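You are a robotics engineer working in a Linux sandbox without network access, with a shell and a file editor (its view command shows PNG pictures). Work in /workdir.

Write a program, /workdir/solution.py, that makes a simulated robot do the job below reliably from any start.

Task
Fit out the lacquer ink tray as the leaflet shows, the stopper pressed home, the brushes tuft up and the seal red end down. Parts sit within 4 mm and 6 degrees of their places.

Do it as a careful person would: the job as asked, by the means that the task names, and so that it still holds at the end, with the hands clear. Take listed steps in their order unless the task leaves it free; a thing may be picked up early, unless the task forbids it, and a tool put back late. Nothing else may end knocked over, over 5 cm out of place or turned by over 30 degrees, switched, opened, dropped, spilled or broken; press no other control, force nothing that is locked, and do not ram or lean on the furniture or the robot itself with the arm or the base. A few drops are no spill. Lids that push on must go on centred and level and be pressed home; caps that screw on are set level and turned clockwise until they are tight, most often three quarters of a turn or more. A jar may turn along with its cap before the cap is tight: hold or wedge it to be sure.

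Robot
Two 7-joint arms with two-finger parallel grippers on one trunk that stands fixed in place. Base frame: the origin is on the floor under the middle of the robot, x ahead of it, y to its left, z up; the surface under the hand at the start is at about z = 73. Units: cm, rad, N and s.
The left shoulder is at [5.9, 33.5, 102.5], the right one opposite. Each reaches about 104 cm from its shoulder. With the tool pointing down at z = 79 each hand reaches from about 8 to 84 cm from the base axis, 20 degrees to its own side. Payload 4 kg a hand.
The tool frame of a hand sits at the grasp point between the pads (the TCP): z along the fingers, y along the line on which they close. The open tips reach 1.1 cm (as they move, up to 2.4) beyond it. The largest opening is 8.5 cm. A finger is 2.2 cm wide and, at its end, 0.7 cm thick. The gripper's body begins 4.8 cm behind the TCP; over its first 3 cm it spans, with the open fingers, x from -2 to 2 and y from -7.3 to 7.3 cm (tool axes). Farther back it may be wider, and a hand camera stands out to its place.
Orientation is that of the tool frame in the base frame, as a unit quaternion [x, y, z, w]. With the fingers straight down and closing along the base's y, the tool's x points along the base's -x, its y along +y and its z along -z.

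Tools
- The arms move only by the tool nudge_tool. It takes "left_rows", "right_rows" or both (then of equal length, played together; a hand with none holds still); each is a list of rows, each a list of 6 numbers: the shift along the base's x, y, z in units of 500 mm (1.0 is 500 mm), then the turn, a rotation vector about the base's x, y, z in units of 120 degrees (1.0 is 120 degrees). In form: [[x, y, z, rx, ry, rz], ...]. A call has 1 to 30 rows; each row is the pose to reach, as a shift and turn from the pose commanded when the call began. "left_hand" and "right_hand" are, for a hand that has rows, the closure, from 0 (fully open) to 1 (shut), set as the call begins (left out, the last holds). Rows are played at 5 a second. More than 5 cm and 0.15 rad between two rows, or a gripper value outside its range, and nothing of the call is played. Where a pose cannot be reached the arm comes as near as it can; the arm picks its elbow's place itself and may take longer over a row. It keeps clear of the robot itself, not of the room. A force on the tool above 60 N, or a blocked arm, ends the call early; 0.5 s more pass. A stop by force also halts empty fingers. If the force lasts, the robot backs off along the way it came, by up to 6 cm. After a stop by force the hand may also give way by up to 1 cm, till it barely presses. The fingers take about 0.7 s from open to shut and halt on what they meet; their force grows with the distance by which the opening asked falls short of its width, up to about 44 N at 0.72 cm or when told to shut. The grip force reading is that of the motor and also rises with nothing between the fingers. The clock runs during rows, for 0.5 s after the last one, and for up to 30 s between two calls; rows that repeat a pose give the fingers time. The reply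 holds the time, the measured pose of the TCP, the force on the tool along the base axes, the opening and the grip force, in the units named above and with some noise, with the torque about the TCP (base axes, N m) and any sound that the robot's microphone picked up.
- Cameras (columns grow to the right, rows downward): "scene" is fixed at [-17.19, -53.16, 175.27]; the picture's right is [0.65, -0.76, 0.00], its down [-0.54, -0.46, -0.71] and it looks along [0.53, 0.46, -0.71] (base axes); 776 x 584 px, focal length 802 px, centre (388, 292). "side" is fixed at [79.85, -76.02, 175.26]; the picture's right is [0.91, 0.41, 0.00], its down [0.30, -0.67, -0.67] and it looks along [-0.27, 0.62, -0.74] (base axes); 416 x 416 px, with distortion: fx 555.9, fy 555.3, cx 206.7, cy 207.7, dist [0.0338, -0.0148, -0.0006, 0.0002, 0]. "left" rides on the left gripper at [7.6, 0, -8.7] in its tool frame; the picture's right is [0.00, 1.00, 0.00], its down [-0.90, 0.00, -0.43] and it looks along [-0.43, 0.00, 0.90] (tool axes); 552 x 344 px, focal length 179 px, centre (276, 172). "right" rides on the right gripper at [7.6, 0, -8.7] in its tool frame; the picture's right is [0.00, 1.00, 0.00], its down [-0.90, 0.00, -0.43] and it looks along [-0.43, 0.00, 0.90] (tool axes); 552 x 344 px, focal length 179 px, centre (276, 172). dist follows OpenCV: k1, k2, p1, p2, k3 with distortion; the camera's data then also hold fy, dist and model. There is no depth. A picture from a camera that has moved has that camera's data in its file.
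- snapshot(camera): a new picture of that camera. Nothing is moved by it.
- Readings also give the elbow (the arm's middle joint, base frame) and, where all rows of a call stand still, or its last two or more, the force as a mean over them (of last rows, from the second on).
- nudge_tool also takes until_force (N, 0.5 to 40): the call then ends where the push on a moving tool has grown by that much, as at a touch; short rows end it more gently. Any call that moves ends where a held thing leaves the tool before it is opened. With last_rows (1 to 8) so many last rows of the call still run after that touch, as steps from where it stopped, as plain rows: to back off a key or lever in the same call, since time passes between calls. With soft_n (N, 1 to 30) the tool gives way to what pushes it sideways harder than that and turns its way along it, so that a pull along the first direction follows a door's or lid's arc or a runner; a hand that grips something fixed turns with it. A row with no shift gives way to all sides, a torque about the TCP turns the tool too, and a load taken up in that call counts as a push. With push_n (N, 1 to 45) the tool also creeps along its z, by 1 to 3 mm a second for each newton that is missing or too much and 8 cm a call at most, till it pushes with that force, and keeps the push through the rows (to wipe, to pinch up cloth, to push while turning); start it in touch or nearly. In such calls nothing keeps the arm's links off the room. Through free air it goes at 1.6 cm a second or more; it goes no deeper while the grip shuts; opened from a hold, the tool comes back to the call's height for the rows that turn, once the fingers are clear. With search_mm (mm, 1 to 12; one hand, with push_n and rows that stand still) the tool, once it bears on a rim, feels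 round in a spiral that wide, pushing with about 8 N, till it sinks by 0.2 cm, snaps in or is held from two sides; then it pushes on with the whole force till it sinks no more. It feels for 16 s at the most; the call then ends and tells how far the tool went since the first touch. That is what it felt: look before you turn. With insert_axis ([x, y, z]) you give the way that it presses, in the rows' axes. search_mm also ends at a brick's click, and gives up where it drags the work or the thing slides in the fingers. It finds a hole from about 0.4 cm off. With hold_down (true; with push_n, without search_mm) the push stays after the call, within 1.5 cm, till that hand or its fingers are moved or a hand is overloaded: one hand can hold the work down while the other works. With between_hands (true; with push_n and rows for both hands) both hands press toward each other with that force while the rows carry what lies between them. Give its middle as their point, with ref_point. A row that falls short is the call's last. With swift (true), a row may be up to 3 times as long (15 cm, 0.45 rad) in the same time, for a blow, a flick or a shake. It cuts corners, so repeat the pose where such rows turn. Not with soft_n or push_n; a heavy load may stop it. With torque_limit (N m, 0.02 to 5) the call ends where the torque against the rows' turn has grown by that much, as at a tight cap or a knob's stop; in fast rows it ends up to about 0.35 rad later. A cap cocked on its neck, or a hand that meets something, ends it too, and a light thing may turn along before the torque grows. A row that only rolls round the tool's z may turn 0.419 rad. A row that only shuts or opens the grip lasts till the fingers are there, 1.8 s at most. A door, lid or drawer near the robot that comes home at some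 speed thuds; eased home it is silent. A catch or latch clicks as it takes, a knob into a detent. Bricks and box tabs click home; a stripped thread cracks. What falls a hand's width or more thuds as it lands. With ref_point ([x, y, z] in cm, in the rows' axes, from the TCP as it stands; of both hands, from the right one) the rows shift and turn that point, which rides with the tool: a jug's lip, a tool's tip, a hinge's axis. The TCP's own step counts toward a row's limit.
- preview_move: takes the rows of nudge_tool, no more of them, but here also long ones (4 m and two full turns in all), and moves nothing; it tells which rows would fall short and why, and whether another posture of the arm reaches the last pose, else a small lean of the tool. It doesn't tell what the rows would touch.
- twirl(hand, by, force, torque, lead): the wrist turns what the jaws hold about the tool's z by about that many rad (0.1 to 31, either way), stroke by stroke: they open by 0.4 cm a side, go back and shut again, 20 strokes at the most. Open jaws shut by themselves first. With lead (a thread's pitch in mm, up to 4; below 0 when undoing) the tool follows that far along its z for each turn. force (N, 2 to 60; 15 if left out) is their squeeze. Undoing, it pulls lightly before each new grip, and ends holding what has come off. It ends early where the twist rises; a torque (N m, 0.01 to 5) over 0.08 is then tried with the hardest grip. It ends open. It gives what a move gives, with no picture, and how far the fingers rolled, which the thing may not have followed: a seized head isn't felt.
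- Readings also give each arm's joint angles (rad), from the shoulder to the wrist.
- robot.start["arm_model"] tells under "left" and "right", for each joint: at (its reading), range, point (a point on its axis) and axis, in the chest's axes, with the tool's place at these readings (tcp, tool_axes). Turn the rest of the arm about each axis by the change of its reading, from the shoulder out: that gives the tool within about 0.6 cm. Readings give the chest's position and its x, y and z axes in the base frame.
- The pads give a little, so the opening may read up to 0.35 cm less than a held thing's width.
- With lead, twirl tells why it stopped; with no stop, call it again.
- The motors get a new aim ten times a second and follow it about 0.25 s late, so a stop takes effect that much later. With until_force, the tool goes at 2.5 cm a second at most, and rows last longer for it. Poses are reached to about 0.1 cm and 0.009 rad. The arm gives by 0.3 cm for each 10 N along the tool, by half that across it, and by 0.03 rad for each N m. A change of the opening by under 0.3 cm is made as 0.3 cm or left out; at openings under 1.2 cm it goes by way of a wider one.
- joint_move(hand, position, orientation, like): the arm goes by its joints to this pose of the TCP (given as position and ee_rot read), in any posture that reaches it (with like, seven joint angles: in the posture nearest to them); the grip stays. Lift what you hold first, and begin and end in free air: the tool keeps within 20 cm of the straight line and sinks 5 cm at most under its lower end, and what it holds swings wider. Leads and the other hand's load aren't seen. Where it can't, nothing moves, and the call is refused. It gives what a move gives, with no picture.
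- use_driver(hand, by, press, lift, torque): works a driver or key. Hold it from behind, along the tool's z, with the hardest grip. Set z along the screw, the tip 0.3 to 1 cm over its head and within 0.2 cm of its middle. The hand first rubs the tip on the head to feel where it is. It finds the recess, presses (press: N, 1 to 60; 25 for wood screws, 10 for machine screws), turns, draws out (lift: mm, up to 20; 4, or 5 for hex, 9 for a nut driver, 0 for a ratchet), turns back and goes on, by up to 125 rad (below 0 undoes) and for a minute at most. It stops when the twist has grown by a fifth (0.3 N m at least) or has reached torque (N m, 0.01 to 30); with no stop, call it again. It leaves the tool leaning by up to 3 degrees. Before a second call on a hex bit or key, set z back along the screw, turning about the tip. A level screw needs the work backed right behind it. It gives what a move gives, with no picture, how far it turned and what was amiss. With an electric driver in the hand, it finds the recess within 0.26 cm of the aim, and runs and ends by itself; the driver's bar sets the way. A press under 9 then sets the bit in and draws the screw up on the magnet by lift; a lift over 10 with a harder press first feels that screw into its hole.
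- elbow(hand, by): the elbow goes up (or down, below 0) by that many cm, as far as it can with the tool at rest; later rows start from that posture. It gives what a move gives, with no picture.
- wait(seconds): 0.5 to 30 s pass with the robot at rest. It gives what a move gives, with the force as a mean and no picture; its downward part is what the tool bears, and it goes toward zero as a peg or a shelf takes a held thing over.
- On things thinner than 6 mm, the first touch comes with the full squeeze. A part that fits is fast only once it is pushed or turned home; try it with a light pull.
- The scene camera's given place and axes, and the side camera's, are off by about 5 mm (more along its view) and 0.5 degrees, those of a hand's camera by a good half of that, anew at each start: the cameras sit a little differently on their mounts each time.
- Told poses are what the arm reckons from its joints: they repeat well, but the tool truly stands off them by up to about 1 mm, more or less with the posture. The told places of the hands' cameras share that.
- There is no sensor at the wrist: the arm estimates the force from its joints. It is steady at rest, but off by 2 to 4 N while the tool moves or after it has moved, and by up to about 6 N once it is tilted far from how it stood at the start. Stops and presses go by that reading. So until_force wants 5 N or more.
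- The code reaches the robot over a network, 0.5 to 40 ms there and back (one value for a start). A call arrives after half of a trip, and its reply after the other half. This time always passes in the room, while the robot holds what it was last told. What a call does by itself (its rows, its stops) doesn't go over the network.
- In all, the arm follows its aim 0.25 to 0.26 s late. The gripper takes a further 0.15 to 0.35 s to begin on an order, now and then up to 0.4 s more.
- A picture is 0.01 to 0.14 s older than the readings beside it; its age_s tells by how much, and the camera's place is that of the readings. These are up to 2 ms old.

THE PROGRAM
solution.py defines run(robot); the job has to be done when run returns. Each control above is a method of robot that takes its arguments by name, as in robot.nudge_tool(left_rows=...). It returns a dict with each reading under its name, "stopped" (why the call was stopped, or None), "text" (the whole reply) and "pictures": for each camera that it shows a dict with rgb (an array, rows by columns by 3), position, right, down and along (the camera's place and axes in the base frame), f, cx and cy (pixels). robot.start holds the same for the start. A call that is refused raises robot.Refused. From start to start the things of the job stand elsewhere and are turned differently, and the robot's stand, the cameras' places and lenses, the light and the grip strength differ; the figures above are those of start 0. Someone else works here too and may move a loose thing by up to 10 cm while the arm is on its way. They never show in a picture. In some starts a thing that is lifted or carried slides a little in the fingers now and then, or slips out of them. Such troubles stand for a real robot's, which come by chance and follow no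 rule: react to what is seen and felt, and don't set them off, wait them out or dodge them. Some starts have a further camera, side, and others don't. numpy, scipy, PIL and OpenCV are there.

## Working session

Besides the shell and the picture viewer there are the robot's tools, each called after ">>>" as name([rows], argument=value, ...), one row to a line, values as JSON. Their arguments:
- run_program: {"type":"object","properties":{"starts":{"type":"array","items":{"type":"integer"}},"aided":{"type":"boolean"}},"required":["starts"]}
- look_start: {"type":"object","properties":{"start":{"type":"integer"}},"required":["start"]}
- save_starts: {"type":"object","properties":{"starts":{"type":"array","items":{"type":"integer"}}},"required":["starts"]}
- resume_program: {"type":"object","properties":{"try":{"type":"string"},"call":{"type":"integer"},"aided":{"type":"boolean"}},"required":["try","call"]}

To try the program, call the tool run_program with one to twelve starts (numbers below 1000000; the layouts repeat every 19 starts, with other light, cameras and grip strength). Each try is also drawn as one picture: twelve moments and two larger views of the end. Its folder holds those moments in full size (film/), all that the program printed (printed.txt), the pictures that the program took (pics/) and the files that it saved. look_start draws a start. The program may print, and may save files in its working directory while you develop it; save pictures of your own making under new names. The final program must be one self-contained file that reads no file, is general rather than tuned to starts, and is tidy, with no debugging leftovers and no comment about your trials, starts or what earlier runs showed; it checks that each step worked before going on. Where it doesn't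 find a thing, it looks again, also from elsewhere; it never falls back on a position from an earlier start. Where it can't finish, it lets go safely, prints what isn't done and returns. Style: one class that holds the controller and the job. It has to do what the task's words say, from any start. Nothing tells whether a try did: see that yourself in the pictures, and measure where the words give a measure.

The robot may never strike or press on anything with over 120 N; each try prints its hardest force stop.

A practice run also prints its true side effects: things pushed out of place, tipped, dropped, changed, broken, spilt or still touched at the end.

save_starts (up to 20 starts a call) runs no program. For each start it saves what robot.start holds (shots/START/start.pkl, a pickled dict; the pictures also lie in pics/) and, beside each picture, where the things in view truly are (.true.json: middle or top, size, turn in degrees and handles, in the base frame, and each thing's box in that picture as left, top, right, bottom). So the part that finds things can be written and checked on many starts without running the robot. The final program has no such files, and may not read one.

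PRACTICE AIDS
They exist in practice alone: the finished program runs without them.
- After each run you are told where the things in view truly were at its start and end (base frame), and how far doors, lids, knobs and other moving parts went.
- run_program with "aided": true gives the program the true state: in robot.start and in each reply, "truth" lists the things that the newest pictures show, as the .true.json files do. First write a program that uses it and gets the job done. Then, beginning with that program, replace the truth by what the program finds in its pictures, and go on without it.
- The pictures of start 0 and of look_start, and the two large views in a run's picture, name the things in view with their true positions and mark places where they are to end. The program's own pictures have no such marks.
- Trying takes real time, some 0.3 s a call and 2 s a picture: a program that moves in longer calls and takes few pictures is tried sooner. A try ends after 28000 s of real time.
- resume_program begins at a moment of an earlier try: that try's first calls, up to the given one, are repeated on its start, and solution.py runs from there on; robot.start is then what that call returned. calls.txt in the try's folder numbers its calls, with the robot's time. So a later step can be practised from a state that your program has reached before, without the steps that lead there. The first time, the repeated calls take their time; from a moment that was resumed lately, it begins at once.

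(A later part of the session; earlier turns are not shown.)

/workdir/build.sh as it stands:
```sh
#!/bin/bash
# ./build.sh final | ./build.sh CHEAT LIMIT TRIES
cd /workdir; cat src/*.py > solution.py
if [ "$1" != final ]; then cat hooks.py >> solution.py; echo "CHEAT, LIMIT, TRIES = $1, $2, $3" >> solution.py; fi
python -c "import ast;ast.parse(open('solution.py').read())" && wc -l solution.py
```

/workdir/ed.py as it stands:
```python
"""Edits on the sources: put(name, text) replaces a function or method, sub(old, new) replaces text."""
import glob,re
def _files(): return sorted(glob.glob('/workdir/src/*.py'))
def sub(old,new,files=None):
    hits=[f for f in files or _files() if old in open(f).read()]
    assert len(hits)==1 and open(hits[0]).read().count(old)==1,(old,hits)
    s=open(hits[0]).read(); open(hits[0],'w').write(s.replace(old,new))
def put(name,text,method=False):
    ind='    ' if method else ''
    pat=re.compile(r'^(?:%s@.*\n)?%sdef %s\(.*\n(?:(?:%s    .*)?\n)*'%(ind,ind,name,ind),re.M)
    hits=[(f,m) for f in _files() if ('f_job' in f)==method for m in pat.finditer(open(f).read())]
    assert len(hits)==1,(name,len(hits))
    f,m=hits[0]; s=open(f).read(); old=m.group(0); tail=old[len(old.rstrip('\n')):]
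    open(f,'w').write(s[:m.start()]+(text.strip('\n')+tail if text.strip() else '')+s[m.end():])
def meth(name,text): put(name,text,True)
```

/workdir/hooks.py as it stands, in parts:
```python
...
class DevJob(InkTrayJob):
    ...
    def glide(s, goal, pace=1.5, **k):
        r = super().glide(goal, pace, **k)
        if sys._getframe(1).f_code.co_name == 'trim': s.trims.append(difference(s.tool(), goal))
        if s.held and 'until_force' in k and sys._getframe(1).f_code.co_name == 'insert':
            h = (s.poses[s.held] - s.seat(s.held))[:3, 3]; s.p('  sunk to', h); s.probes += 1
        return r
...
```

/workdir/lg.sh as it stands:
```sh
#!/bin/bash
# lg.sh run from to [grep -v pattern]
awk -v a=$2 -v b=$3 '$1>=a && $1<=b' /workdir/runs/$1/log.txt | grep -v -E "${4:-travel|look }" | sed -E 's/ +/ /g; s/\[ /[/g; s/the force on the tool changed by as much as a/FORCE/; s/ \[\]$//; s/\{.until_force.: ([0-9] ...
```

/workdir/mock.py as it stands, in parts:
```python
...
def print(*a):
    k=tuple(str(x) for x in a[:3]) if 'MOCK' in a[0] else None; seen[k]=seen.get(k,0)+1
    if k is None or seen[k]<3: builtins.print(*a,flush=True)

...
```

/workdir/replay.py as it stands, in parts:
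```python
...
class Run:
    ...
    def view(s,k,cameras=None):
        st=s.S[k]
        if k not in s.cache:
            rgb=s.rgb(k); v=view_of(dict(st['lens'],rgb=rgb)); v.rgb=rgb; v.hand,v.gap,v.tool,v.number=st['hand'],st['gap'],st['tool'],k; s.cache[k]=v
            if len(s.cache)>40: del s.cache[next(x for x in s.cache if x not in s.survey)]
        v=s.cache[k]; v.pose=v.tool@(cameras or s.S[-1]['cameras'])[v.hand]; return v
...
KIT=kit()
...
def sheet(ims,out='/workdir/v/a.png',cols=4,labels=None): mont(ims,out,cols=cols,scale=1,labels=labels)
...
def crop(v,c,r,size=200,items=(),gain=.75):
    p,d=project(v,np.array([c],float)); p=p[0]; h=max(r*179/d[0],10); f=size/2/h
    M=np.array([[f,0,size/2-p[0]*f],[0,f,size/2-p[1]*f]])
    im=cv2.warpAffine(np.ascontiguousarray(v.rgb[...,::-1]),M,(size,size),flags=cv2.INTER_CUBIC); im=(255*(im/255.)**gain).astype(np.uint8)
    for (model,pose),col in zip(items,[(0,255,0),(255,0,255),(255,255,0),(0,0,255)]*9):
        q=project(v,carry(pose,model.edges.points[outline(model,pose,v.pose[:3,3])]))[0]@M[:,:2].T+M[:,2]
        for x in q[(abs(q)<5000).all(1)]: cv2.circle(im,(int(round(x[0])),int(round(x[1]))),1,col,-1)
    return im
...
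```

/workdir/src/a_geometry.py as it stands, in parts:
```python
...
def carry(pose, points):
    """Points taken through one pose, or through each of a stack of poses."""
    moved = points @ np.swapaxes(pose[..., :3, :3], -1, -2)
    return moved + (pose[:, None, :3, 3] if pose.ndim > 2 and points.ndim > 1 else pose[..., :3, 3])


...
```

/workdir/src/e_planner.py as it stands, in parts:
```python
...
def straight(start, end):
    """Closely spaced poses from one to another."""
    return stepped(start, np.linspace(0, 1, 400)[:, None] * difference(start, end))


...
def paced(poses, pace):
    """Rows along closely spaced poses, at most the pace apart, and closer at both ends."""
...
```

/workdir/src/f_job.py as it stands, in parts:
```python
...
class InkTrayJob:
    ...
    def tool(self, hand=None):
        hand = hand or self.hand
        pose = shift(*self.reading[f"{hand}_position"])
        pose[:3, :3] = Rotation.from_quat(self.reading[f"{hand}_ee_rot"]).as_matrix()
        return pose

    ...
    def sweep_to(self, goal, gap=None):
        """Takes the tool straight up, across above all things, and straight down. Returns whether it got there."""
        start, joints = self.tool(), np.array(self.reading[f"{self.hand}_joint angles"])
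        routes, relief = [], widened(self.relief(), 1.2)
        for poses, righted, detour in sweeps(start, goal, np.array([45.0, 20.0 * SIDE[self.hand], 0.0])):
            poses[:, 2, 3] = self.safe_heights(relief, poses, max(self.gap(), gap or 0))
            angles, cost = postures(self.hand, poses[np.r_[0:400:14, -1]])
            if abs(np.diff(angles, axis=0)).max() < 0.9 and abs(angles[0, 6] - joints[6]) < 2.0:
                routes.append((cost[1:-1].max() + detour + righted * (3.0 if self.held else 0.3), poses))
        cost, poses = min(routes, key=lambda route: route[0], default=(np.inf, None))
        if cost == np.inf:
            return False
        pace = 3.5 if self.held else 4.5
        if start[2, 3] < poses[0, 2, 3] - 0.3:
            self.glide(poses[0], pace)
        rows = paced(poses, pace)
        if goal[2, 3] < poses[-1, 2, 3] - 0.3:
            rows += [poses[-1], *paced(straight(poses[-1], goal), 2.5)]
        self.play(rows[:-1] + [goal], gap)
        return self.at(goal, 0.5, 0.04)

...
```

```bash
cd /workdir; cat /tmp/d1.txt; python - <<'E'
from ed import *
sub("""            self.glide(poses[0], pace)
        rows = paced(poses, pace)""","""            self.glide(poses[0], pace)
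            poses = np.vstack([straight(self.tool(), poses[14]), poses[15:]])
        rows = paced(poses, pace)""")
E
cat hooks.py
```

```text
# ======================================================================= development only
import pickle, sys, time, traceback
np.set_printoptions(precision=2, suppress=True, linewidth=250)
_NAME = {'purple inkstone': 'inkstone', 'ink stick rest': 'rest', 'vermilion ink stick': 'ink stick', 'copper water dropper': 'dropper',
         'seal paste pot': 'pot', 'blue porcelain lid': 'lid', 'walnut brush stand': 'stand', 'bamboo writing brush': 'bamboo brush',
         'black writing brush': 'black brush', 'red writing brush': 'red brush', 'green stone seal': 'seal', 'brass stopper': 'stopper',
         'lacquer ink tray': 'tray'}
_Q = []
_quality = quality
def quality(totals, trust=0.0):
    _Q.append(_quality(totals, trust)); return _Q[-1]
class TimeUp(Exception): pass
class DevJob(InkTrayJob):
    def __init__(s, robot):
        s.logf = open('log.txt', 'w'); s.states = []; s.truth = {}; s.events = []; s.name = ''; s.verbose = False; s.given_up = set()
        class Tap:
            def __getattr__(_, k): return getattr(robot, k)
            def snapshot(_, camera): s.snap = robot.snapshot(camera=camera); return s.snap
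        super().__init__(Tap())
    def p(s, *a): print('%5.0f' % s.reading['t'], *a, file=s.logf, flush=True)
    def ev(s, *a): s.p('!!', *a); s.events.append('%.0f ' % s.reading['t'] + ' '.join(map(str, a)))
    def q(s): r = np.array(_Q); _Q.clear(); return r
    def err(s, n):
        t = s.truth.get(n)
        if t is None or n not in s.poses: return ''
        part, pose = s.parts[n], s.poses[n]; per = 360 / len(part.symmetries)
        dy = (np.degrees(np.arctan2(pose[1, 0], pose[0, 0])) - t['yaw'] + per / 2) % per - per / 2 if per > 20 else 0
        return 'err %s yaw %.1f tilt %.1f/%d' % (carry(pose, part.middle) - t['centre'], dy, np.degrees(np.arccos(np.clip(pose[2, 2], -1, 1))), t['tilt'])
    def command(s, control, **k):
        if s.reading['t'] > LIMIT: raise TimeUp
        try: super().command(control, **k)
        finally:
            r, h = s.reading, s.hand; sound = [x for x in r if 'sound' in x or 'heard' in x]
            if r['stopped'] or sound or s.verbose or k.get('until_force', 9.0) != 9.0 or control != 'nudge_tool':
                s.p('    ', control[:5], h[0], {a: b for a, b in k.items() if a in ('until_force', 'push_n')}, np.array(r[h + '_position']), 'F', r[h + '_force'], 'T', r[h + '_ft_torque'], 'gap', r[h + '_finger_gap'], r[h + '_finger_force'],
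                    (r['stopped'] or '').split('): ')[-1][:45], [(x, r[x]) for x in sound])
                if sound and 'snap' not in str(r[sound[0]]): s.ev('sound', r[sound[0]])
            extra = [l for l in r['text'].split('\n') if l and l.split(':')[0] not in r and not l.startswith('stopped')]
            if extra: s.p('     text', ' | '.join(extra)[:200])
    def look(s, hand=None):
        v = super().look(hand); hand = v.hand
        for t in s.snap.get('truth') or []: s.truth[_NAME.get(t['name'], t['name'])] = t
        s.states.append(dict(tag=sys._getframe(1).f_code.co_name, name=s.name, hand=hand, tool=v.tool, gap=v.gap, number=v.number, t=s.reading['t'],
                             poses=dict(s.poses), since=dict(s.since), done=list(s.done), more=dict(missing=set(s.missing), staged=set(s.staged)), cameras=dict(s.cameras), board=s.board, colours=dict(s.board_colours),
                             held=s.held, hold=s.hold, grasp=s.grasp, width=s.width, truth=dict(s.truth), joints=s.reading[hand + '_joint angles'],
                             lens={k: x for k, x in s.snap['pictures'][hand].items() if k != 'rgb'}))
        s.p('  look', v.number, s.states[-1]['tag'], hand[0]); _Q.clear()
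        return v
    def travel(s, goal, gap=None):
        super().travel(goal, gap); d = difference(s.tool(), goal); a, c = postures(s.hand, goal)
        s.p('    travel', s.hand[0], goal[:3, 3], goal[:3, 2], 'miss', d[:3], np.round(d[3:] * 1000), 'q', np.array(s.reading[s.hand + '_joint angles']), a[4:], 'c %.1f' % c)
    def sweep_to(s, goal, gap=None):
        t = s.reading['t']; r = super().sweep_to(goal, gap)
        if not r: s.ev('no sweep', s.name, 'held' * bool(s.held), 'moved' * (t != s.reading['t'])); s.p('    from', s.tool()[:3, 3], s.tool()[:3, 2], s.reading[s.hand + '_joint angles'], 'to', goal[:3, 3], goal[:3, 2])
        return r
    def trim(s, goal, slack):
        s.trims = [difference(s.tool(), goal)]; super().trim(goal, slack)
        s.p('    trim %.2f' % slack, len(s.trims) - 1, ' '.join('%d' % x for x in np.round(s.trims[-1] * [100, 100, 100, 1000, 1000, 1000])))
    def correct_camera(s, views):
        c = s.cameras[s.hand]; super().correct_camera(views); s.p('cal', s.hand, difference(np.eye(4), inverse(c) @ s.cameras[s.hand]) * [1, 1, 1, 57, 57, 57], s.err('tray'))
    def find(s, n, views, area, count=10):
        pose, fit = super().find(n, views, area, count)
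        if count < 10: _Q.clear(); quality(fit); return pose, fit
        old = s.poses.get(n); s.poses[n] = pose; s.p('find', n, len(views), 'q %.2f m %.0f' % (quality(fit), merit(fit)), s.err(n)); _Q.clear()
        if old is None: del s.poses[n]
        else: s.poses[n] = old
        return pose, fit
    def track(s, n):
        r = super().track(n); s.p('  track', n, r, s.q(), s.err(n)); return r
    def search(s, n, k): s.ev('search', n, k); super().search(n, k)
    def pass_over(s, n):
        s.ev('pass', n); s.verbose = True
        try: super().pass_over(n)
        finally: s.verbose = False
    def set_down(s, places): s.ev('set down', s.held); super().set_down(places)
    def resolve(s, n, trust=0.0):
        r = super().resolve(n, trust); s.p('  resolve', n, r, s.err(n)); t = s.truth.get(n); part = s.parts[n]
        if t and t['tilt'] < 45 and part.twins:
            c = [s.poses[n] @ w for w in (np.eye(4), *part.twins)]
            k = int(np.argmin([min(np.linalg.norm(difference(p @ y, turn('z', t['yaw']))[3:]) for y in part.symmetries) for p in c]))
            if np.linalg.norm(difference(c[0], c[k])[3:]) > 0.08: s.ev('twin wrong', n, bool(r), round(np.degrees(np.linalg.norm(difference(c[0], c[k])[3:]))))
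        return r
    def take(s, n, plan):
        s.p('take', n, plan.hand, 'cost %.1f' % plan.cost, 'lean %.0f' % angle(plan.tool[:3, 2], np.array([0, 0, -1.])), 'gap', plan.gap, 'skew' * int(plan.skew[1, 1] < 1), 'grasp', plan.grasp[:3, 3], plan.grasp[:3, 2], s.err(n))
        super().take(n, plan); s.p('  held', s.gap(), s.reading[s.hand + '_finger_force'], s.reading[s.hand + '_force'])
    def sight_load(s, view, touched=False):
        g = s.grasp; super().sight_load(view, touched); pads = shift(z=fingertip(s.width) - .8); d = difference(pads, s.hold @ inverse(g) @ pads)
        s.p('  load', s.q(), d[:3], np.degrees(d[3:]), s.err(s.held))
        if not np.allclose(s.grasp, g, atol=0.003): s.ev('slid', s.held, d[:3], np.round(np.degrees(d[4]), 1))
    def sight_seat(s, n, view):
        old = s.seat(n)
        try: seat = super().sight_seat(n, view)
        finally: q = s.q()
        d = difference(old, seat); s.p('  seat', q, d[:3], np.degrees(d[3:]), s.err(s.parts[n].host)); return seat
    def glide(s, goal, pace=1.5, **k):
        r = super().glide(goal, pace, **k)
        if sys._getframe(1).f_code.co_name == 'trim': s.trims.append(difference(s.tool(), goal))
        if s.held and 'until_force' in k and sys._getframe(1).f_code.co_name == 'insert':
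            h = (s.poses[s.held] - s.seat(s.held))[:3, 3]; s.p('  sunk to', h); s.probes += 1
        return r
    def insert(s, n):
        s.probes = 0
        try: return super().insert(n)
        finally:
            if s.probes > 1: s.ev('probes', n, s.probes)
    def press(s, n):
        s.verbose = True
        try: super().press(n)
        finally: s.verbose = False
    def seated(s, n, view):
        r = super().seated(n, view); s.p('  seated', n, r, s.q(), 'misfit %.2f' % s.misfit(n, s.poses[n], s.seat(n)), s.err(n))
        if not r: s.ev('unseated', n)
        return r
    def attempt(s, n):
        s.p('=== attempt', n); s.tries += 1
        if s.tries > TRIES: raise StopIteration
        try: return super().attempt(n)
        except RuntimeError as e: s.ev('FAIL', n, str(e)[:60]); raise
    def fit(s, n):
        s.name = n; s.tries = 0
        if n in s.given_up: return
        try: super().fit(n)
        except (RuntimeError, StopIteration): s.ev('GAVE UP', n); s.given_up.add(n)
def run(robot):
    job = DevJob(robot)
    try: job.run()
    except TimeUp: job.ev('TIME UP')
    except Exception: job.ev(traceback.format_exc()[-500:])
    finally:
        pickle.dump(job.states, open('states.pkl', 'wb')); open('events.txt', 'w').write('\n'.join(job.events) + '\n'); print(len(job.events), 'events, t', job.reading['t'], 'cpu', round(time.process_time()))
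```

```bash
cd /workdir; pgrep -af t_drop; cat /tmp/d1.txt; ./build.sh False 2500 8
```

```text
   short divider X 020_start74 1 [18.9 -0.   0.3] [ 0.97 -0.24 -0.  ] [-0.24 -0.97  0.  ]
   short divider X 020_start82 1 [ 4.6 11.4  0.3] [ 0.02 -1.   -0.  ] [-1.   -0.02  0.  ]
   short divider X 020_start74 1 [-11.5  -3.7   0.3] [ 1.   -0.02 -0.  ] [-0.02 -1.    0.  ]
   short divider X 020_start74 1 [11.9  4.7  0.3] [-0.98  0.19 -0.  ] [0.19 0.98 0.  ]
short divider P P P P P P X P X X P P P P P P P P P P P P P P X P P P P P 143s
2125 solution.py
```

>>> run_program(starts=[100,101,102,103,104,105])

```text
start 100: the program ran to its end; ended at 850 s after 518 calls; force stops 0; side effects: none; picture: runs/021_start100/film.png
truly, at the start (base frame, cm): short divider middle [77.4, 25.6, 74.4], turned -1.0 degrees; long divider middle [74.0, 2.0, 74.6], turned -90.0 degrees; purple inkstone middle [55.9, 19.9, 75.1], turned -75.0 degrees; ink stick rest middle [47.3, 31.5, 75.1], turned -137.0 degrees; vermilion ink stick middle [57.6, 32.6, 74.6], turned 160.0 degrees; copper water dropper middle [65.8, 29.4, 75.6], turned 71.0 degrees; seal paste pot middle [58.8, -31.6, 75.0], turned 147.0 degrees; blue porcelain lid middle [61.2, -18.0, 75.2], turned -138.0 degrees; walnut brush stand middle [56.5, -10.7, 75.7], turned -90.0 degrees; bamboo writing brush middle [70.0, -15.0, 83.8], turned -90.0 degrees; black writing brush middle [70.0, -21.0, 83.0], turned -90.0 degrees; red writing brush middle [70.0, -27.0, 82.1], turned -90.0 degrees; green stone seal middle [73.8, -29.5, 77.0], turned 112.0 degrees; brass stopper middle [69.7, 1.9, 74.6], turned -47.0 degrees; lacquer ink tray middle [56.0, 2.0, 74.9], turned -90.0 degrees; ink kit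 board middle [60.0, 2.0, 75.0], turned -90.0 degrees
truly, at the end (base frame, cm): short divider middle [58.6, 4.5, 75.2], turned -90.0 degrees; long divider middle [56.1, 4.4, 75.2], turned 0.0 degrees; purple inkstone middle [52.8, 1.3, 75.7], turned -90.0 degrees; ink stick rest middle [52.8, 7.6, 75.7], turned 90.0 degrees; vermilion ink stick middle [52.9, 7.6, 77.1], turned -90.0 degrees; copper water dropper middle [61.7, 1.2, 76.2], turned -91.0 degrees; seal paste pot middle [61.6, 7.7, 75.7], turned -171.0 degrees; blue porcelain lid middle [61.5, 7.7, 77.7], turned -123.0 degrees; walnut brush stand middle [55.9, -4.5, 76.3], turned -90.0 degrees; bamboo writing brush middle [62.2, -4.5, 84.9], turned -75.0 degrees; black writing brush middle [58.0, -4.4, 84.1], turned -75.0 degrees; red writing brush middle [53.9, -4.4, 83.2], turned 121.0 degrees; green stone seal middle [49.6, -4.4, 78.5], turned 179.0 degrees; brass stopper middle [61.7, 1.3, 78.4], turned 127.0 degrees; striped cloth middle [61.5, 51.3, 75.7], its own corners [[71.4, 56.1, 74.8], [74.6, 51.6, 74.4], [52.5, 39.5, 73.0], [51.9, 56.4, 73.0]], 29% lying open
The ink tray is fitted out.
14 events, t 849.6 cpu 160

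start 101: the program ran to its end; ended at 741 s after 434 calls; force stops 0; side effects: none; picture: runs/021_start101/film.png
truly, at the start (base frame, cm): short divider middle [65.0, 2.0, 74.6], turned -90.0 degrees; long divider middle [69.0, 2.0, 74.6], turned -90.0 degrees; purple inkstone middle [47.5, 18.5, 75.1], turned -90.0 degrees; ink stick rest middle [45.6, 32.7, 75.1], turned 23.0 degrees; vermilion ink stick middle [60.5, 15.3, 75.0], turned -69.0 degrees; copper water dropper middle [58.3, 33.6, 75.6], turned -124.0 degrees; seal paste pot middle [40.6, -24.7, 75.1], turned 81.0 degrees; blue porcelain lid middle [51.5, -28.8, 75.2], turned -99.0 degrees; walnut brush stand middle [52.0, -12.1, 75.7], turned -100.0 degrees; bamboo writing brush middle [65.0, -15.0, 83.8], turned -90.0 degrees; black writing brush middle [65.0, -21.0, 83.0], turned -90.0 degrees; red writing brush middle [65.0, -27.0, 82.1], turned -90.0 degrees; green stone seal middle [71.6, -32.2, 76.1], turned 136.0 degrees; brass stopper middle [62.5, 22.8, 74.6], turned -34.0 degrees; lacquer ink tray middle [51.0, 2.0, 74.9], turned -90.0 degrees; ink kit board middle [55.0, 2.0, 75.0], turned -90.0 degrees
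truly, at the end (base frame, cm): short divider middle [53.6, 4.3, 75.2], turned -90.0 degrees; long divider middle [51.0, 4.3, 75.2], turned 0.0 degrees; purple inkstone middle [48.0, 1.1, 75.7], turned -90.0 degrees; ink stick rest middle [47.8, 7.5, 75.7], turned -91.0 degrees; vermilion ink stick middle [47.8, 7.5, 77.1], turned -91.0 degrees; copper water dropper middle [56.7, 1.2, 76.2], turned -90.0 degrees; seal paste pot middle [56.9, 7.5, 75.7], turned 110.0 degrees; blue porcelain lid middle [56.8, 7.4, 77.7], turned -84.0 degrees; walnut brush stand middle [51.1, -4.6, 76.3], turned -90.0 degrees; bamboo writing brush middle [57.4, -4.6, 84.9], turned -89.0 degrees; black writing brush middle [53.2, -4.6, 84.1], turned -59.0 degrees; red writing brush middle [49.1, -4.6, 83.2], turned -75.0 degrees; green stone seal middle [44.9, -4.6, 78.5], turned 91.0 degrees; brass stopper middle [56.7, 1.3, 78.4], turned -110.0 degrees; striped cloth middle [56.5, 51.3, 75.7], its own corners [[66.4, 56.1, 74.8], [69.6, 51.6, 74.4], [47.5, 39.5, 73.0], [46.9, 56.4, 73.0]], 29% lying open
The ink tray is fitted out.
8 events, t 741.4 cpu 160

start 102: the program ran to its end; ended at 1889 s after 945 calls; force stops 0; side effects: none; picture: runs/021_start102/film.png
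truly, at the start (base frame, cm): short divider middle [66.5, -29.4, 74.6], turned -4.0 degrees; long divider middle [79.0, -8.0, 74.6], turned -90.0 degrees; purple inkstone middle [52.8, 9.5, 75.1], turned -75.0 degrees; ink stick rest middle [51.0, 21.5, 75.1], turned 39.0 degrees; vermilion ink stick middle [73.7, 8.2, 75.2], turned -23.0 degrees; copper water dropper middle [65.1, 6.3, 75.6], turned 156.0 degrees; seal paste pot middle [68.1, -39.9, 75.1], turned 107.0 degrees; blue porcelain lid middle [50.6, -40.2, 75.2], turned 140.0 degrees; walnut brush stand middle [60.0, -23.0, 75.7], turned -90.0 degrees; bamboo writing brush middle [75.0, -25.0, 83.8], turned -90.0 degrees; black writing brush middle [75.0, -31.0, 83.0], turned -90.0 degrees; red writing brush middle [75.0, -37.0, 82.1], turned -90.0 degrees; green stone seal middle [56.7, -34.1, 77.0], turned 12.0 degrees; brass stopper middle [62.8, 15.8, 74.6], turned -62.0 degrees; lacquer ink tray middle [61.0, -8.0, 74.9], turned -90.0 degrees; ink kit board middle [65.0, -8.0, 75.0], turned -90.0 degrees
truly, at the end (base frame, cm): short divider middle [63.5, -5.5, 75.2], turned -90.0 degrees; long divider middle [61.0, -5.5, 75.2], turned 0.0 degrees; purple inkstone middle [57.8, -8.6, 75.7], turned -89.0 degrees; ink stick rest middle [57.7, -2.3, 75.7], turned 90.0 degrees; vermilion ink stick middle [57.7, -2.3, 77.1], turned -90.0 degrees; copper water dropper middle [66.8, -9.0, 76.2], turned -87.0 degrees; seal paste pot middle [66.9, -2.4, 75.7], turned -177.0 degrees; blue porcelain lid middle [66.9, -2.4, 77.7], turned -176.0 degrees; walnut brush stand middle [61.2, -14.5, 76.3], turned -90.0 degrees; bamboo writing brush middle [67.9, -14.1, 85.0], turned -75.0 degrees; black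 writing brush middle [63.3, -14.6, 84.1], turned -45.0 degrees; red writing brush middle [67.7, -11.9, 76.3], turned 89.0 degrees; green stone seal middle [54.9, -14.5, 78.5], turned 90.0 degrees; brass stopper middle [66.8, -8.9, 78.4], turned 83.0 degrees; striped cloth middle [66.5, 41.3, 75.7], its own corners [[76.4, 46.1, 74.8], [79.6, 41.6, 74.4], [57.5, 29.5, 73.0], [56.9, 46.4, 73.0]], 29% lying open; cloth box middle [60.0, 76.5, 75.5], turned -90.0 degrees
Not done: red brush
66 events, t 1889.0 cpu 363

start 103: the program ran to its end; ended at 799 s after 441 calls; force stops 0; side effects: none; picture: runs/021_start103/film.png
truly, at the start (base frame, cm): short divider middle [75.0, -8.0, 74.6], turned -90.0 degrees; long divider middle [79.0, -8.0, 74.6], turned -90.0 degrees; purple inkstone middle [57.5, 8.5, 75.1], turned -90.0 degrees; ink stick rest middle [53.8, 20.2, 75.1], turned -68.0 degrees; vermilion ink stick middle [76.7, 13.2, 75.0], turned 121.0 degrees; copper water dropper middle [71.5, 22.0, 75.6], turned 77.0 degrees; seal paste pot middle [66.4, -41.3, 75.1], turned 78.0 degrees; blue porcelain lid middle [54.8, -29.8, 75.2], turned -156.0 degrees; walnut brush stand middle [60.0, -23.0, 75.7], turned -90.0 degrees; bamboo writing brush middle [75.0, -25.0, 83.8], turned -90.0 degrees; black writing brush middle [75.0, -31.0, 83.0], turned -90.0 degrees; red writing brush middle [75.0, -37.0, 82.1], turned -90.0 degrees; green stone seal middle [51.3, -39.4, 77.0], turned -55.0 degrees; brass stopper middle [72.8, 5.6, 74.6], turned 58.0 degrees; lacquer ink tray middle [61.0, -8.0, 74.9], turned -90.0 degrees; ink kit board middle [65.0, -8.0, 75.0], turned -90.0 degrees
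truly, at the end (base frame, cm): short divider middle [63.6, -5.6, 75.2], turned -90.0 degrees; long divider middle [61.1, -5.6, 75.2], turned 0.0 degrees; purple inkstone middle [57.6, -8.9, 75.7], turned -90.0 degrees; ink stick rest middle [57.7, -2.4, 75.7], turned -90.0 degrees; vermilion ink stick middle [57.6, -2.4, 77.1], turned -90.0 degrees; copper water dropper middle [66.6, -8.9, 76.2], turned -89.0 degrees; seal paste pot middle [66.7, -2.3, 75.7], turned 108.0 degrees; blue porcelain lid middle [66.6, -2.2, 77.7], turned -141.0 degrees; walnut brush stand middle [61.0, -14.4, 76.3], turned -90.0 degrees; bamboo writing brush middle [67.3, -14.4, 84.9], turned -75.0 degrees; black writing brush middle [63.0, -14.4, 84.1], turned -75.0 degrees; red writing brush middle [58.9, -14.4, 83.2], turned 165.0 degrees; green stone seal middle [54.7, -14.4, 78.5], turned 180.0 degrees; brass stopper middle [66.6, -8.7, 78.4], turned 101.0 degrees; striped cloth middle [66.5, 41.3, 75.7], its own corners [[76.4, 46.1, 74.8], [79.6, 41.6, 74.4], [57.5, 29.5, 73.0], [56.9, 46.4, 73.0]], 29% lying open; cloth box middle [60.0, 76.5, 75.5], turned -90.0 degrees
The ink tray is fitted out.
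10 events, t 798.8 cpu 146

start 104: the program ran to its end; ended at 760 s after 432 calls; force stops 0; side effects: none; picture: runs/021_start104/film.png
truly, at the start (base frame, cm): short divider middle [65.0, -3.0, 74.6], turned -90.0 degrees; long divider middle [69.0, -3.0, 74.6], turned -90.0 degrees; purple inkstone middle [40.0, 13.2, 75.1], turned -174.0 degrees; ink stick rest middle [41.4, 26.9, 75.1], turned -169.0 degrees; vermilion ink stick middle [52.7, 13.3, 74.6], turned 23.0 degrees; copper water dropper middle [58.0, 26.0, 75.6], turned -173.0 degrees; seal paste pot middle [70.7, -35.3, 75.1], turned 42.0 degrees; blue porcelain lid middle [55.3, -33.9, 75.2], turned 26.0 degrees; walnut brush stand middle [47.0, -21.1, 75.7], turned 64.0 degrees; bamboo writing brush middle [65.0, -20.0, 83.8], turned -90.0 degrees; black writing brush middle [65.0, -26.0, 83.0], turned -90.0 degrees; red writing brush middle [65.0, -32.0, 82.1], turned -90.0 degrees; green stone seal middle [48.9, -33.5, 77.0], turned -9.0 degrees; brass stopper middle [50.0, 23.6, 74.6], turned -26.0 degrees; lacquer ink tray middle [51.0, -3.0, 74.9], turned -90.0 degrees; ink kit board middle [55.0, -3.0, 75.0], turned -90.0 degrees
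truly, at the end (base frame, cm): short divider middle [54.0, -1.0, 75.2], turned -89.0 degrees; long divider middle [51.4, -1.0, 75.2], turned 1.0 degrees; purple inkstone middle [48.4, -4.3, 75.7], turned -89.0 degrees; ink stick rest middle [48.2, 2.1, 75.7], turned 90.0 degrees; vermilion ink stick middle [48.1, 2.2, 77.1], turned -90.0 degrees; copper water dropper middle [57.0, -4.3, 76.2], turned -88.0 degrees; seal paste pot middle [57.1, 2.3, 75.7], turned 149.0 degrees; blue porcelain lid middle [57.1, 2.2, 77.7], turned 56.0 degrees; walnut brush stand middle [51.3, -9.8, 76.3], turned -89.0 degrees; bamboo writing brush middle [57.7, -9.7, 84.9], turned -104.0 degrees; black writing brush middle [53.4, -9.8, 84.1], turned -78.0 degrees; red writing brush middle [49.3, -9.9, 83.2], turned 102.0 degrees; green stone seal middle [45.1, -10.0, 78.5], turned -179.0 degrees; brass stopper middle [57.0, -4.1, 78.4], turned 64.0 degrees; striped cloth middle [56.5, 46.3, 75.7], its own corners [[66.4, 51.1, 74.8], [69.6, 46.6, 74.4], [47.5, 34.5, 73.0], [46.9, 51.4, 73.0]], 29% lying open; cloth box middle [50.0, 81.5, 75.5], turned -90.0 degrees
The ink tray is fitted out.
11 events, t 760.1 cpu 152

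start 105: the program ran to its end; ended at 702 s after 401 calls; force stops 0; side effects: none; picture: runs/021_start105/film.png
truly, at the start (base frame, cm): short divider middle [58.2, 6.5, 74.6], turned 91.0 degrees; long divider middle [64.0, 2.0, 74.6], turned -90.0 degrees; purple inkstone middle [38.1, 16.3, 75.1], turned -85.0 degrees; ink stick rest middle [43.0, 32.8, 75.1], turned 26.0 degrees; vermilion ink stick middle [52.6, 28.2, 74.6], turned -40.0 degrees; copper water dropper middle [33.3, 30.2, 75.5], turned 6.0 degrees; seal paste pot middle [35.2, -28.6, 75.1], turned -178.0 degrees; blue porcelain lid middle [50.8, -32.5, 74.8], turned 87.0 degrees; walnut brush stand middle [45.0, -13.0, 75.7], turned -90.0 degrees; bamboo writing brush middle [60.0, -15.0, 83.8], turned -90.0 degrees; black writing brush middle [60.0, -21.0, 83.0], turned -90.0 degrees; red writing brush middle [60.0, -27.0, 82.1], turned -90.0 degrees; green stone seal middle [57.6, -23.9, 77.0], turned 4.0 degrees; brass stopper middle [30.3, 23.4, 73.7], turned -122.0 degrees; lacquer ink tray middle [46.0, 2.0, 74.9], turned -90.0 degrees; ink kit board middle [50.0, 2.0, 75.0], turned -90.0 degrees
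truly, at the end (base frame, cm): short divider middle [48.5, 4.5, 75.2], turned 90.0 degrees; long divider middle [46.0, 4.5, 75.2], turned 0.0 degrees; purple inkstone middle [42.9, 1.3, 75.7], turned -89.0 degrees; ink stick rest middle [42.9, 7.7, 75.7], turned -90.0 degrees; vermilion ink stick middle [42.9, 7.6, 77.1], turned -91.0 degrees; copper water dropper middle [51.7, 1.0, 76.2], turned -89.0 degrees; seal paste pot middle [51.8, 7.5, 75.7], turned -178.0 degrees; blue porcelain lid middle [51.9, 7.5, 77.7], turned 178.0 degrees; walnut brush stand middle [46.0, -4.4, 76.3], turned -90.0 degrees; bamboo writing brush middle [52.4, -4.4, 84.9], turned -75.0 degrees; black writing brush middle [48.1, -4.4, 84.1], turned -15.0 degrees; red writing brush middle [43.9, -4.4, 83.2], turned 75.0 degrees; green stone seal middle [39.8, -4.4, 78.5], turned 180.0 degrees; brass stopper middle [51.7, 1.2, 78.4], turned 54.0 degrees; striped cloth middle [51.5, 51.3, 75.7], its own corners [[61.4, 56.1, 74.8], [64.6, 51.6, 74.5], [42.5, 39.5, 73.0], [41.9, 56.4, 73.0]], 29% lying open
The ink tray is fitted out.
5 events, t 701.9 cpu 136
```

```bash
cd /workdir; cut -c1-130 runs/021_start102/events.txt | head -50; for s in 100 101 103 104 105; do echo == $s; grep -v -E "slid|no sweep" runs/021_start$s/events.txt | cut -c1-120; done
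```

```text
330 no sweep stopper  
490 no sweep bamboo brush  
525 slid bamboo brush [-0.04 -0.01  0.01] -0.0
574 slid black brush [-0.11 -0.    0.04] 0.0
575 slid black brush [ 0.02 -0.   -0.01] 0.0
620 FAIL red brush it slipped from the fingers
622 search red brush 0
680 set down red brush
716 slid red brush [ 0.08  0.02 -0.06] 0.0
722 slid red brush [ 0.13 -0.02 -0.12] 0.0
732 slid red brush [ 0.12 -0.01 -0.12] -0.0
735 slid red brush [ 0.08 -0.04 -0.08] -0.0
739 slid red brush [ 0.04  0.03 -0.04] -0.0
744 slid red brush [ 0.12  0.03 -0.12] -0.0
751 slid red brush [ 0.04 -0.   -0.04] -0.0
757 slid red brush [-0.08 -0.06  0.08] 0.0
761 slid red brush [-0.12 -0.02  0.12] -0.0
768 slid red brush [-0.04  0.01  0.04] -0.0
772 slid red brush [-0.12 -0.02  0.12] -0.0
776 probes red brush 12
776 FAIL red brush it does not go in
777 set down red brush
782 search tray 0
835 search stand 0
873 search red brush 0
927 search red brush 1
964 search red brush 2
1000 FAIL red brush the red brush is not to be found
1005 search red brush 0
1062 search red brush 1
1095 search red brush 2
1147 FAIL red brush the fingers cannot take it where it lies
1174 FAIL red brush the fingers cannot take it where it lies
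1216 FAIL red brush the fingers cannot take it where it lies
1264 FAIL red brush the fingers cannot take it where it lies
1280 GAVE UP red brush
1358 unseated black brush
1366 FAIL black brush the fingers cannot take it where it lies
1440 search black brush 0
1542 FAIL black brush it does not stay in its place
1569 slid black brush [-0.05 -0.    0.02] 0.0
1582 unseated black brush
1645 slid black brush [-0.46  0.03  0.37] -0.0
1647 slid black brush [-0.34  0.02  0.28] 0.0
1651 slid black brush [ 0.04 -0.01 -0.04] 0.0
1655 slid black brush [ 0.08  0.   -0.08] 0.0
1661 slid black brush [ 0.08 -0.   -0.08] 0.0
1666 slid black brush [ 0.08 -0.01 -0.07] 0.0
1671 slid black brush [ 0.08 -0.   -0.07] 0.0
1677 slid black brush [ 0.04  0.01 -0.04] 0.0
== 100
361 set down stopper
433 probes stopper 8
459 unseated dropper
632 probes black brush 2
643 unseated black brush
655 unseated black brush
782 probes seal 4
== 101
228 FAIL pot it slipped from the fingers
229 search pot 0
365 set down stopper
== 103
160 probes long divider 2
363 set down stopper
640 probes black brush 2
== 104
151 FAIL inkstone it slipped from the fingers
152 search inkstone 0
229 probes rest 2
250 FAIL pot it slipped from the fingers
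250 search pot 0
== 105
```

```bash
cd /workdir; W=170 ./lg.sh 021_start102 600 785 "trim|!! slid|text"
```

```text
 602 travel r [74.79 -37.8 84.92] [0.13 0.49 -0.86] miss [0.01 -0.07 0.02] [-2. -5. 4.] q [-0.48 1.18 -0.61 0.74 0.02 1.27 -1.62] [-0.19 1.27 -1.52] c 0.0
 602 look 85 approach r
 602 track red brush True [0.76 0.75 0.76 0.75 0.75] 
 602 resolve red brush True 
 607 travel r [74.56 -37.76 84.94] [0.25 0.43 -0.87] miss [0.03 -0. 0.13] [-5. -3. 3.] q [-0.52 1.07 -0.56 1.02 -0.03 0.99 -1.83] [-0.19 0.99 -1.73] c 0.0
 607 look 86 approach r
 607 track red brush True [0.77 0.69 0.81 0.69 0.69] 
 607 resolve red brush True 
 607 take red brush right cost 1.4 lean 31 gap 2.4000000000000004 grasp [-0.85 0. 7.66] [0.5 0. -0.87] 
 613 travel r [74.39 -37.6 84.99] [0.36 0.37 -0.86] miss [-0.03 0.05 0.09] [1. -4. -3.] q [-0.52 0.98 -0.52 1.22 -0.06 0.74 -2.05] [-0.18 0.74 -1.97] c 0.0
 615 nudge r u8 [74.36 -37.53 81.98] F [-2.2, 0.5, -1.6] gap 2.44 0.1
 618 held 0.76 43.7 [-1.9, 0.4, -2.3]
 620 nudge r {} [65.3 -24.72 92.51] F [0.9, 1.4, -0.4] gap 0.0 31.4 the held thing left the tool; the commanded p
 620 !! FAIL red brush it slipped from the fingers
 622 === attempt red brush
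 622 !! search red brush 0
 625 travel r [62.83 -29.47 91.35] [0.17 0.3 -0.94] miss [-0.02 0.01 0.05] [2. 2. 4.] q [-0.43 0.7 -0.55 1.46 0.05 0.88 -2.11] [0.03 0.88 -2.09] c 0.0
 625 look 87 peek r
 636 travel r [64.2 -19.46 98.93] [0. 0. -1.] miss [-0. 0.03 0.06] [-2. 7. -2.] q [-0.15 0.96 -1.14 0.93 0.84 1.64 1.18] [0.32 1.49 1.43] c 0.0
 636 look 88 peek r
 636 find red brush 2 q 0.66 m 41 
 646 travel r [72.76 -19. 81.28] [-0.09 0.33 -0.94] miss [0.01 0.08 -0.02] [-1. 2. 4.] q [-0.09 1.25 -0.59 0.61 0.21 1.39 -1.49] [0. 1.39 -1.41] c 0.0
 646 look 89 peek r
 646 track red brush True [0.96 0.63 0.96 0.63] 
 646 resolve red brush True 
 659 travel r [74.15 -27.26 85.31] [0.35 -0.17 -0.92] miss [0.01 0.01 0.11] [2. 0. 3.] q [-0.25 1.09 -1.02 1.25 1.31 1.16 1.71] [0.81 0.85 1.92] c 0.0
 659 look 90 approach r
 659 track red brush True [0.39 -0.24 -0.24 0.39 0.39 -0.24] 
 665 travel r [73.25 -19.4 83.95] [0. 0. -1.] miss [-0.04 -0. 0.06] [4. 5. 1.] q [-0.03 1.26 -1.04 0.64 0.97 1.52 1.32] [0.35 1.4 1.51] c 0.0
 665 look 91 peek r
 665 track red brush True [0.68 0.44 0.68 0.44] 
 665 resolve red brush True 
 672 travel r [73.07 -19.45 79.46] [-0. -0. -1.] miss [0.03 0.02 0.01] [-5. -6. 2.] q [-0.04 1.3 -0.99 0.69 0.94 1.44 0.72] [0.36 1.3 0.91] c 0.0
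 672 look 92 approach r
 672 track red brush True [0.7 0.7 0.7 0.7 0.7] 
 672 resolve red brush True 
 672 take red brush right cost 8.5 lean 0 gap 1.5 grasp [2.16 0. 8.59] [-1. 0. -0.] 
 675 nudge r u8 [73.12 -19.49 76.46] F [0.2, -0.2, -0.4] gap 1.47 0.1
 680 held 0.76 43.9 [-1.1, -0.1, -0.9]
 680 !! set down red brush
 687 travel r [59.91 15.01 78.4 ] [0. 0. -1.] miss [0.06 0.04 0.07] [-5. -2. -0.] q [0.62 1.4 -0.84 0.33 0.82 1.52 -0.08] [0.35 1.48 -0.01] c 0.2
 687 look 93 set_down r
 687 load [] [-0.07 -0.01 -0. ] [0. 0. -0.12] 
 690 nudge r u6 [59.96 14.97 76.48] F [-0.2, 1.1, -0.2] gap 0.76 43.4
 693 === attempt red brush
 697 travel r [64.1 11.41 80.38] [0.3 -0.17 -0.94] miss [0.15 -0.03 0.14] [8. -6. 8.] q [0.6 1.34 -0.95 0.57 1.27 1.48 1.51] [0.72 1.3 1.61] c 0.0
 697 look 94 peek r
 697 track red brush True [0.75 0.75 0.78 0.75 0.75] 
 697 resolve red brush True 
 702 travel r [50. -46. 100.] [0. 0. -1.] miss [-0.09 0.03 -0.08] [-0. 7. -4.] q [-1. 0.8 -1.41 1.49 0.79 1.51 1.7 ] [0.31 1.27 2.11] c 0.0
 704 travel l [58.44 13.81 79.19] [-0.5 -0.5 -0.71] miss [-0.02 -0.05 0.06] [0. -3. 2.] q [-0.06 1.29 -0.35 0.77 -0.26 1.61 2.28] [-0.25 1.61 2.27] c 0.0
 704 look 95 approach l
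 704 track red brush True [0.72 0.71 0.74 0.71 0.71] 
 704 resolve red brush True 
 704 take red brush left cost 6.5 lean 46 gap 2.4000000000000004 grasp [-1.9 0. 6.01] [0.71 0. -0.71] 
 708 nudge l u8 [57.92 13.31 76.26] F [-1.0, -0.3, 1.3] gap 2.39 0.3
 711 held 0.76 44.5 [0.0, -1.2, -1.7]
 716 travel l [57.03 -14.97 86.58] [0.68 0.18 -0.71] miss [0.05 0.1 0.07] [-2. -1. 1.] q [1.2 1. 0.29 1.17 0.68 0.9 1.41] [1.11 1.1 1.22] c 0.1
 716 look 96 insert l
 716 load [] [0.08 0.02 -0.06] [-0.1 0. 0.08] 
 716 seat [0.86 0.86] [-0.21 -0.12 -0.02] [0.05 0.09 0.1 ] 
 718 look 97 insert l
 718 load [] [0. 0.02 0. ] [-0.15 0. 0.13] 
 718 seat [0.87 0.87] [0.02 0.03 -0.05] [0.04 0.19 0.04] 
 721 nudge l u6 [57.05 -14.97 83.92] F [2.5, 1.9, -1.7] gap 0.76 44.1 the force on the tool changed by as much as w
 721 sunk to [0.1 0.13 2.53]
 722 look 98 insert l
 722 load [] [0.13 -0.02 -0.12] [0.01 0. -0. ] 
 722 seat [0.87 0.87] [0.01 0.03 -0.05] [0.03 0.21 0.08] 
 725 nudge l u6 [57.45 -14.97 84.07] F [2.0, 1.9, -1.3] gap 0.76 43.2 the force on the tool changed by as much as w
 725 sunk to [0.12 -0.04 2.81]
 726 look 99 insert l
 726 load [] [0. 0.01 0. ] [-0.08 0. 0.07] 
 726 seat [0.86 0.86] [0.04 -0. -0.05] [0.05 0.15 -0.04] 
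 730 nudge l u6 [57.32 -14.9 84.01] F [1.9, 1.3, -1.5] gap 0.76 43.8 the force on the tool changed by as much as w
 730 sunk to [0.18 0.09 2.58]
 732 look 100 insert l
 732 load [] [0.12 -0.01 -0.12] [0.01 -0. 0. ] 
 732 seat [0.86 0.86] [-0.01 0.02 -0.05] [0.04 0.18 -0.28] 
 734 nudge l u6 [57.36 -14.85 83.98] F [2.4, 1.6, -0.8] gap 0.76 43.6 the force on the tool changed by as much as w
 734 sunk to [-0.03 0. 2.62]
 735 look 101 insert l
 735 load [] [0.08 -0.04 -0.08] [0.03 -0. -0.03] 
 735 seat [0.87 0.87] [-0.03 -0.07 -0.03] [0.05 0.18 0.39] 
 738 nudge l u6 [57.61 -15.02 84.03] F [1.3, 1.1, -1.6] gap 0.76 44.2 the force on the tool changed by as much as w
 738 sunk to [0.08 -0.17 2.7 ]
 739 look 102 insert l
 739 load [] [0.04 0.03 -0.04] [-0.12 -0. 0.12] 
 739 seat [0.87 0.87] [0.02 0.01 -0.03] [0.05 0.17 0.09] 
 743 nudge l u6 [57.52 -14.85 83.1 ] F [2.6, 2.5, -0.6] gap 0.76 43.8 the force on the tool changed by as much as w
 743 sunk to [0.01 0.04 1.74]
 744 look 103 insert l
 744 load [] [0.12 0.03 -0.12] [-0.04 -0. 0.1 ] 
 744 seat [0.86 0.86] [0.04 0.06 -0.05] [0.01 0.13 -0.29] 
 750 nudge l u6 [60.12 -14.14 83.04] F [2.1, 1.5, -1.9] gap 0.76 43.5 the force on the tool changed by as much as w
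 750 sunk to [0.64 0.21 2.6 ]
 751 look 104 insert l
 751 load [] [0.04 -0. -0.04] [-0.01 -0. -0. ] 
 751 seat [0.83 0.86] [-0.01 -0.03 -0.03] [0.04 0.13 -0.14] 
 756 nudge l u6 [59.39 -14.46 83.01] F [1.2, 0.7, -2.3] gap 0.8 44.1 the force on the tool changed by as much as w
 756 sunk to [-0.26 -0.11 2.62]
 757 look 105 insert l
 757 load [] [-0.08 -0.06 0.08] [0.06 0. -0.26] 
 757 seat [0.84 0.86] [0.05 -0.07 -0.06] [0.03 0.2 0.29] 
 760 nudge l u6 [59.63 -14.52 82.83] F [2.7, 2.0, -0.8] gap 0.76 44.3 the force on the tool changed by as much as w
 760 sunk to [-0.02 -0.14 2.49]
 761 look 106 insert l
 761 load [] [-0.12 -0.02 0.12] [0.01 -0. -0.05] 
 761 seat [0.86 0.86] [0.09 -0.01 -0.07] [0.04 0.06 -0.04] 
 767 nudge l u6 [59.97 -14.26 82.5 ] F [4.6, 2.9, -0.7] gap 0.76 44.0 the force on the tool changed by as much as w
 767 sunk to [0.13 0.07 2.3 ]
 768 look 107 insert l
 768 load [] [-0.04 0.01 0.04] [0.07 -0. -0.01] 
 768 seat [0.85 0.85] [-0.12 0.02 -0.06] [0.07 0.1 0.03] 
 771 nudge l u6 [60.15 -14.11 82.28] F [3.2, 1.2, -2.4] gap 0.76 43.8 the force on the tool changed by as much as w
 771 sunk to [-0.16 0.06 2.41]
 772 look 108 insert l
 772 load [] [-0.12 -0.02 0.12] [-0.06 -0. -0.01] 
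 772 seat [0.85 0.85] [-0.02 0.02 -0.06] [0.09 0.07 -0.25] 
 775 nudge l u6 [60.66 -14.1 82.48] F [2.4, 2.4, -1.2] gap 0.76 43.6 the force on the tool changed by as much as w
 775 sunk to [0.09 -0.03 2.85]
 776 !! probes red brush 12
 776 !! FAIL red brush it does not go in
 777 !! set down red brush
 780 nudge l u6 [60.7 -14.07 82.23] F [1.7, 2.8, -0.4] gap 0.76 44.0 the force on the tool changed by as much as w
 782 === attempt red brush
 782 !! search tray 0
```

```bash
cd /workdir; cat > t_tmp.py <<'E'
from replay import *
r=Run('021_start102')
ims=[];lab=[]
for k in (96,97,98,99,100,102,103,104,105,106,107,108):
    st=r.S[k]; v=r.view(k); pose=v.tool@st['hold']
    nx=r.S[k+1]
    ims.append(crop(v,carry(pose,np.array([0,0,2.5])),5.5,300,[(KIT['red brush'],pose)])); lab.append(str(k))
sheet(ims,cols=4,labels=lab)
st=r.S[96]; v=r.view(96); print((v.pose-v.tool@st['hold'])[:3,3])
E
./py t_tmp.py
```

```text
[-12.44  -3.07   6.5 ]
```

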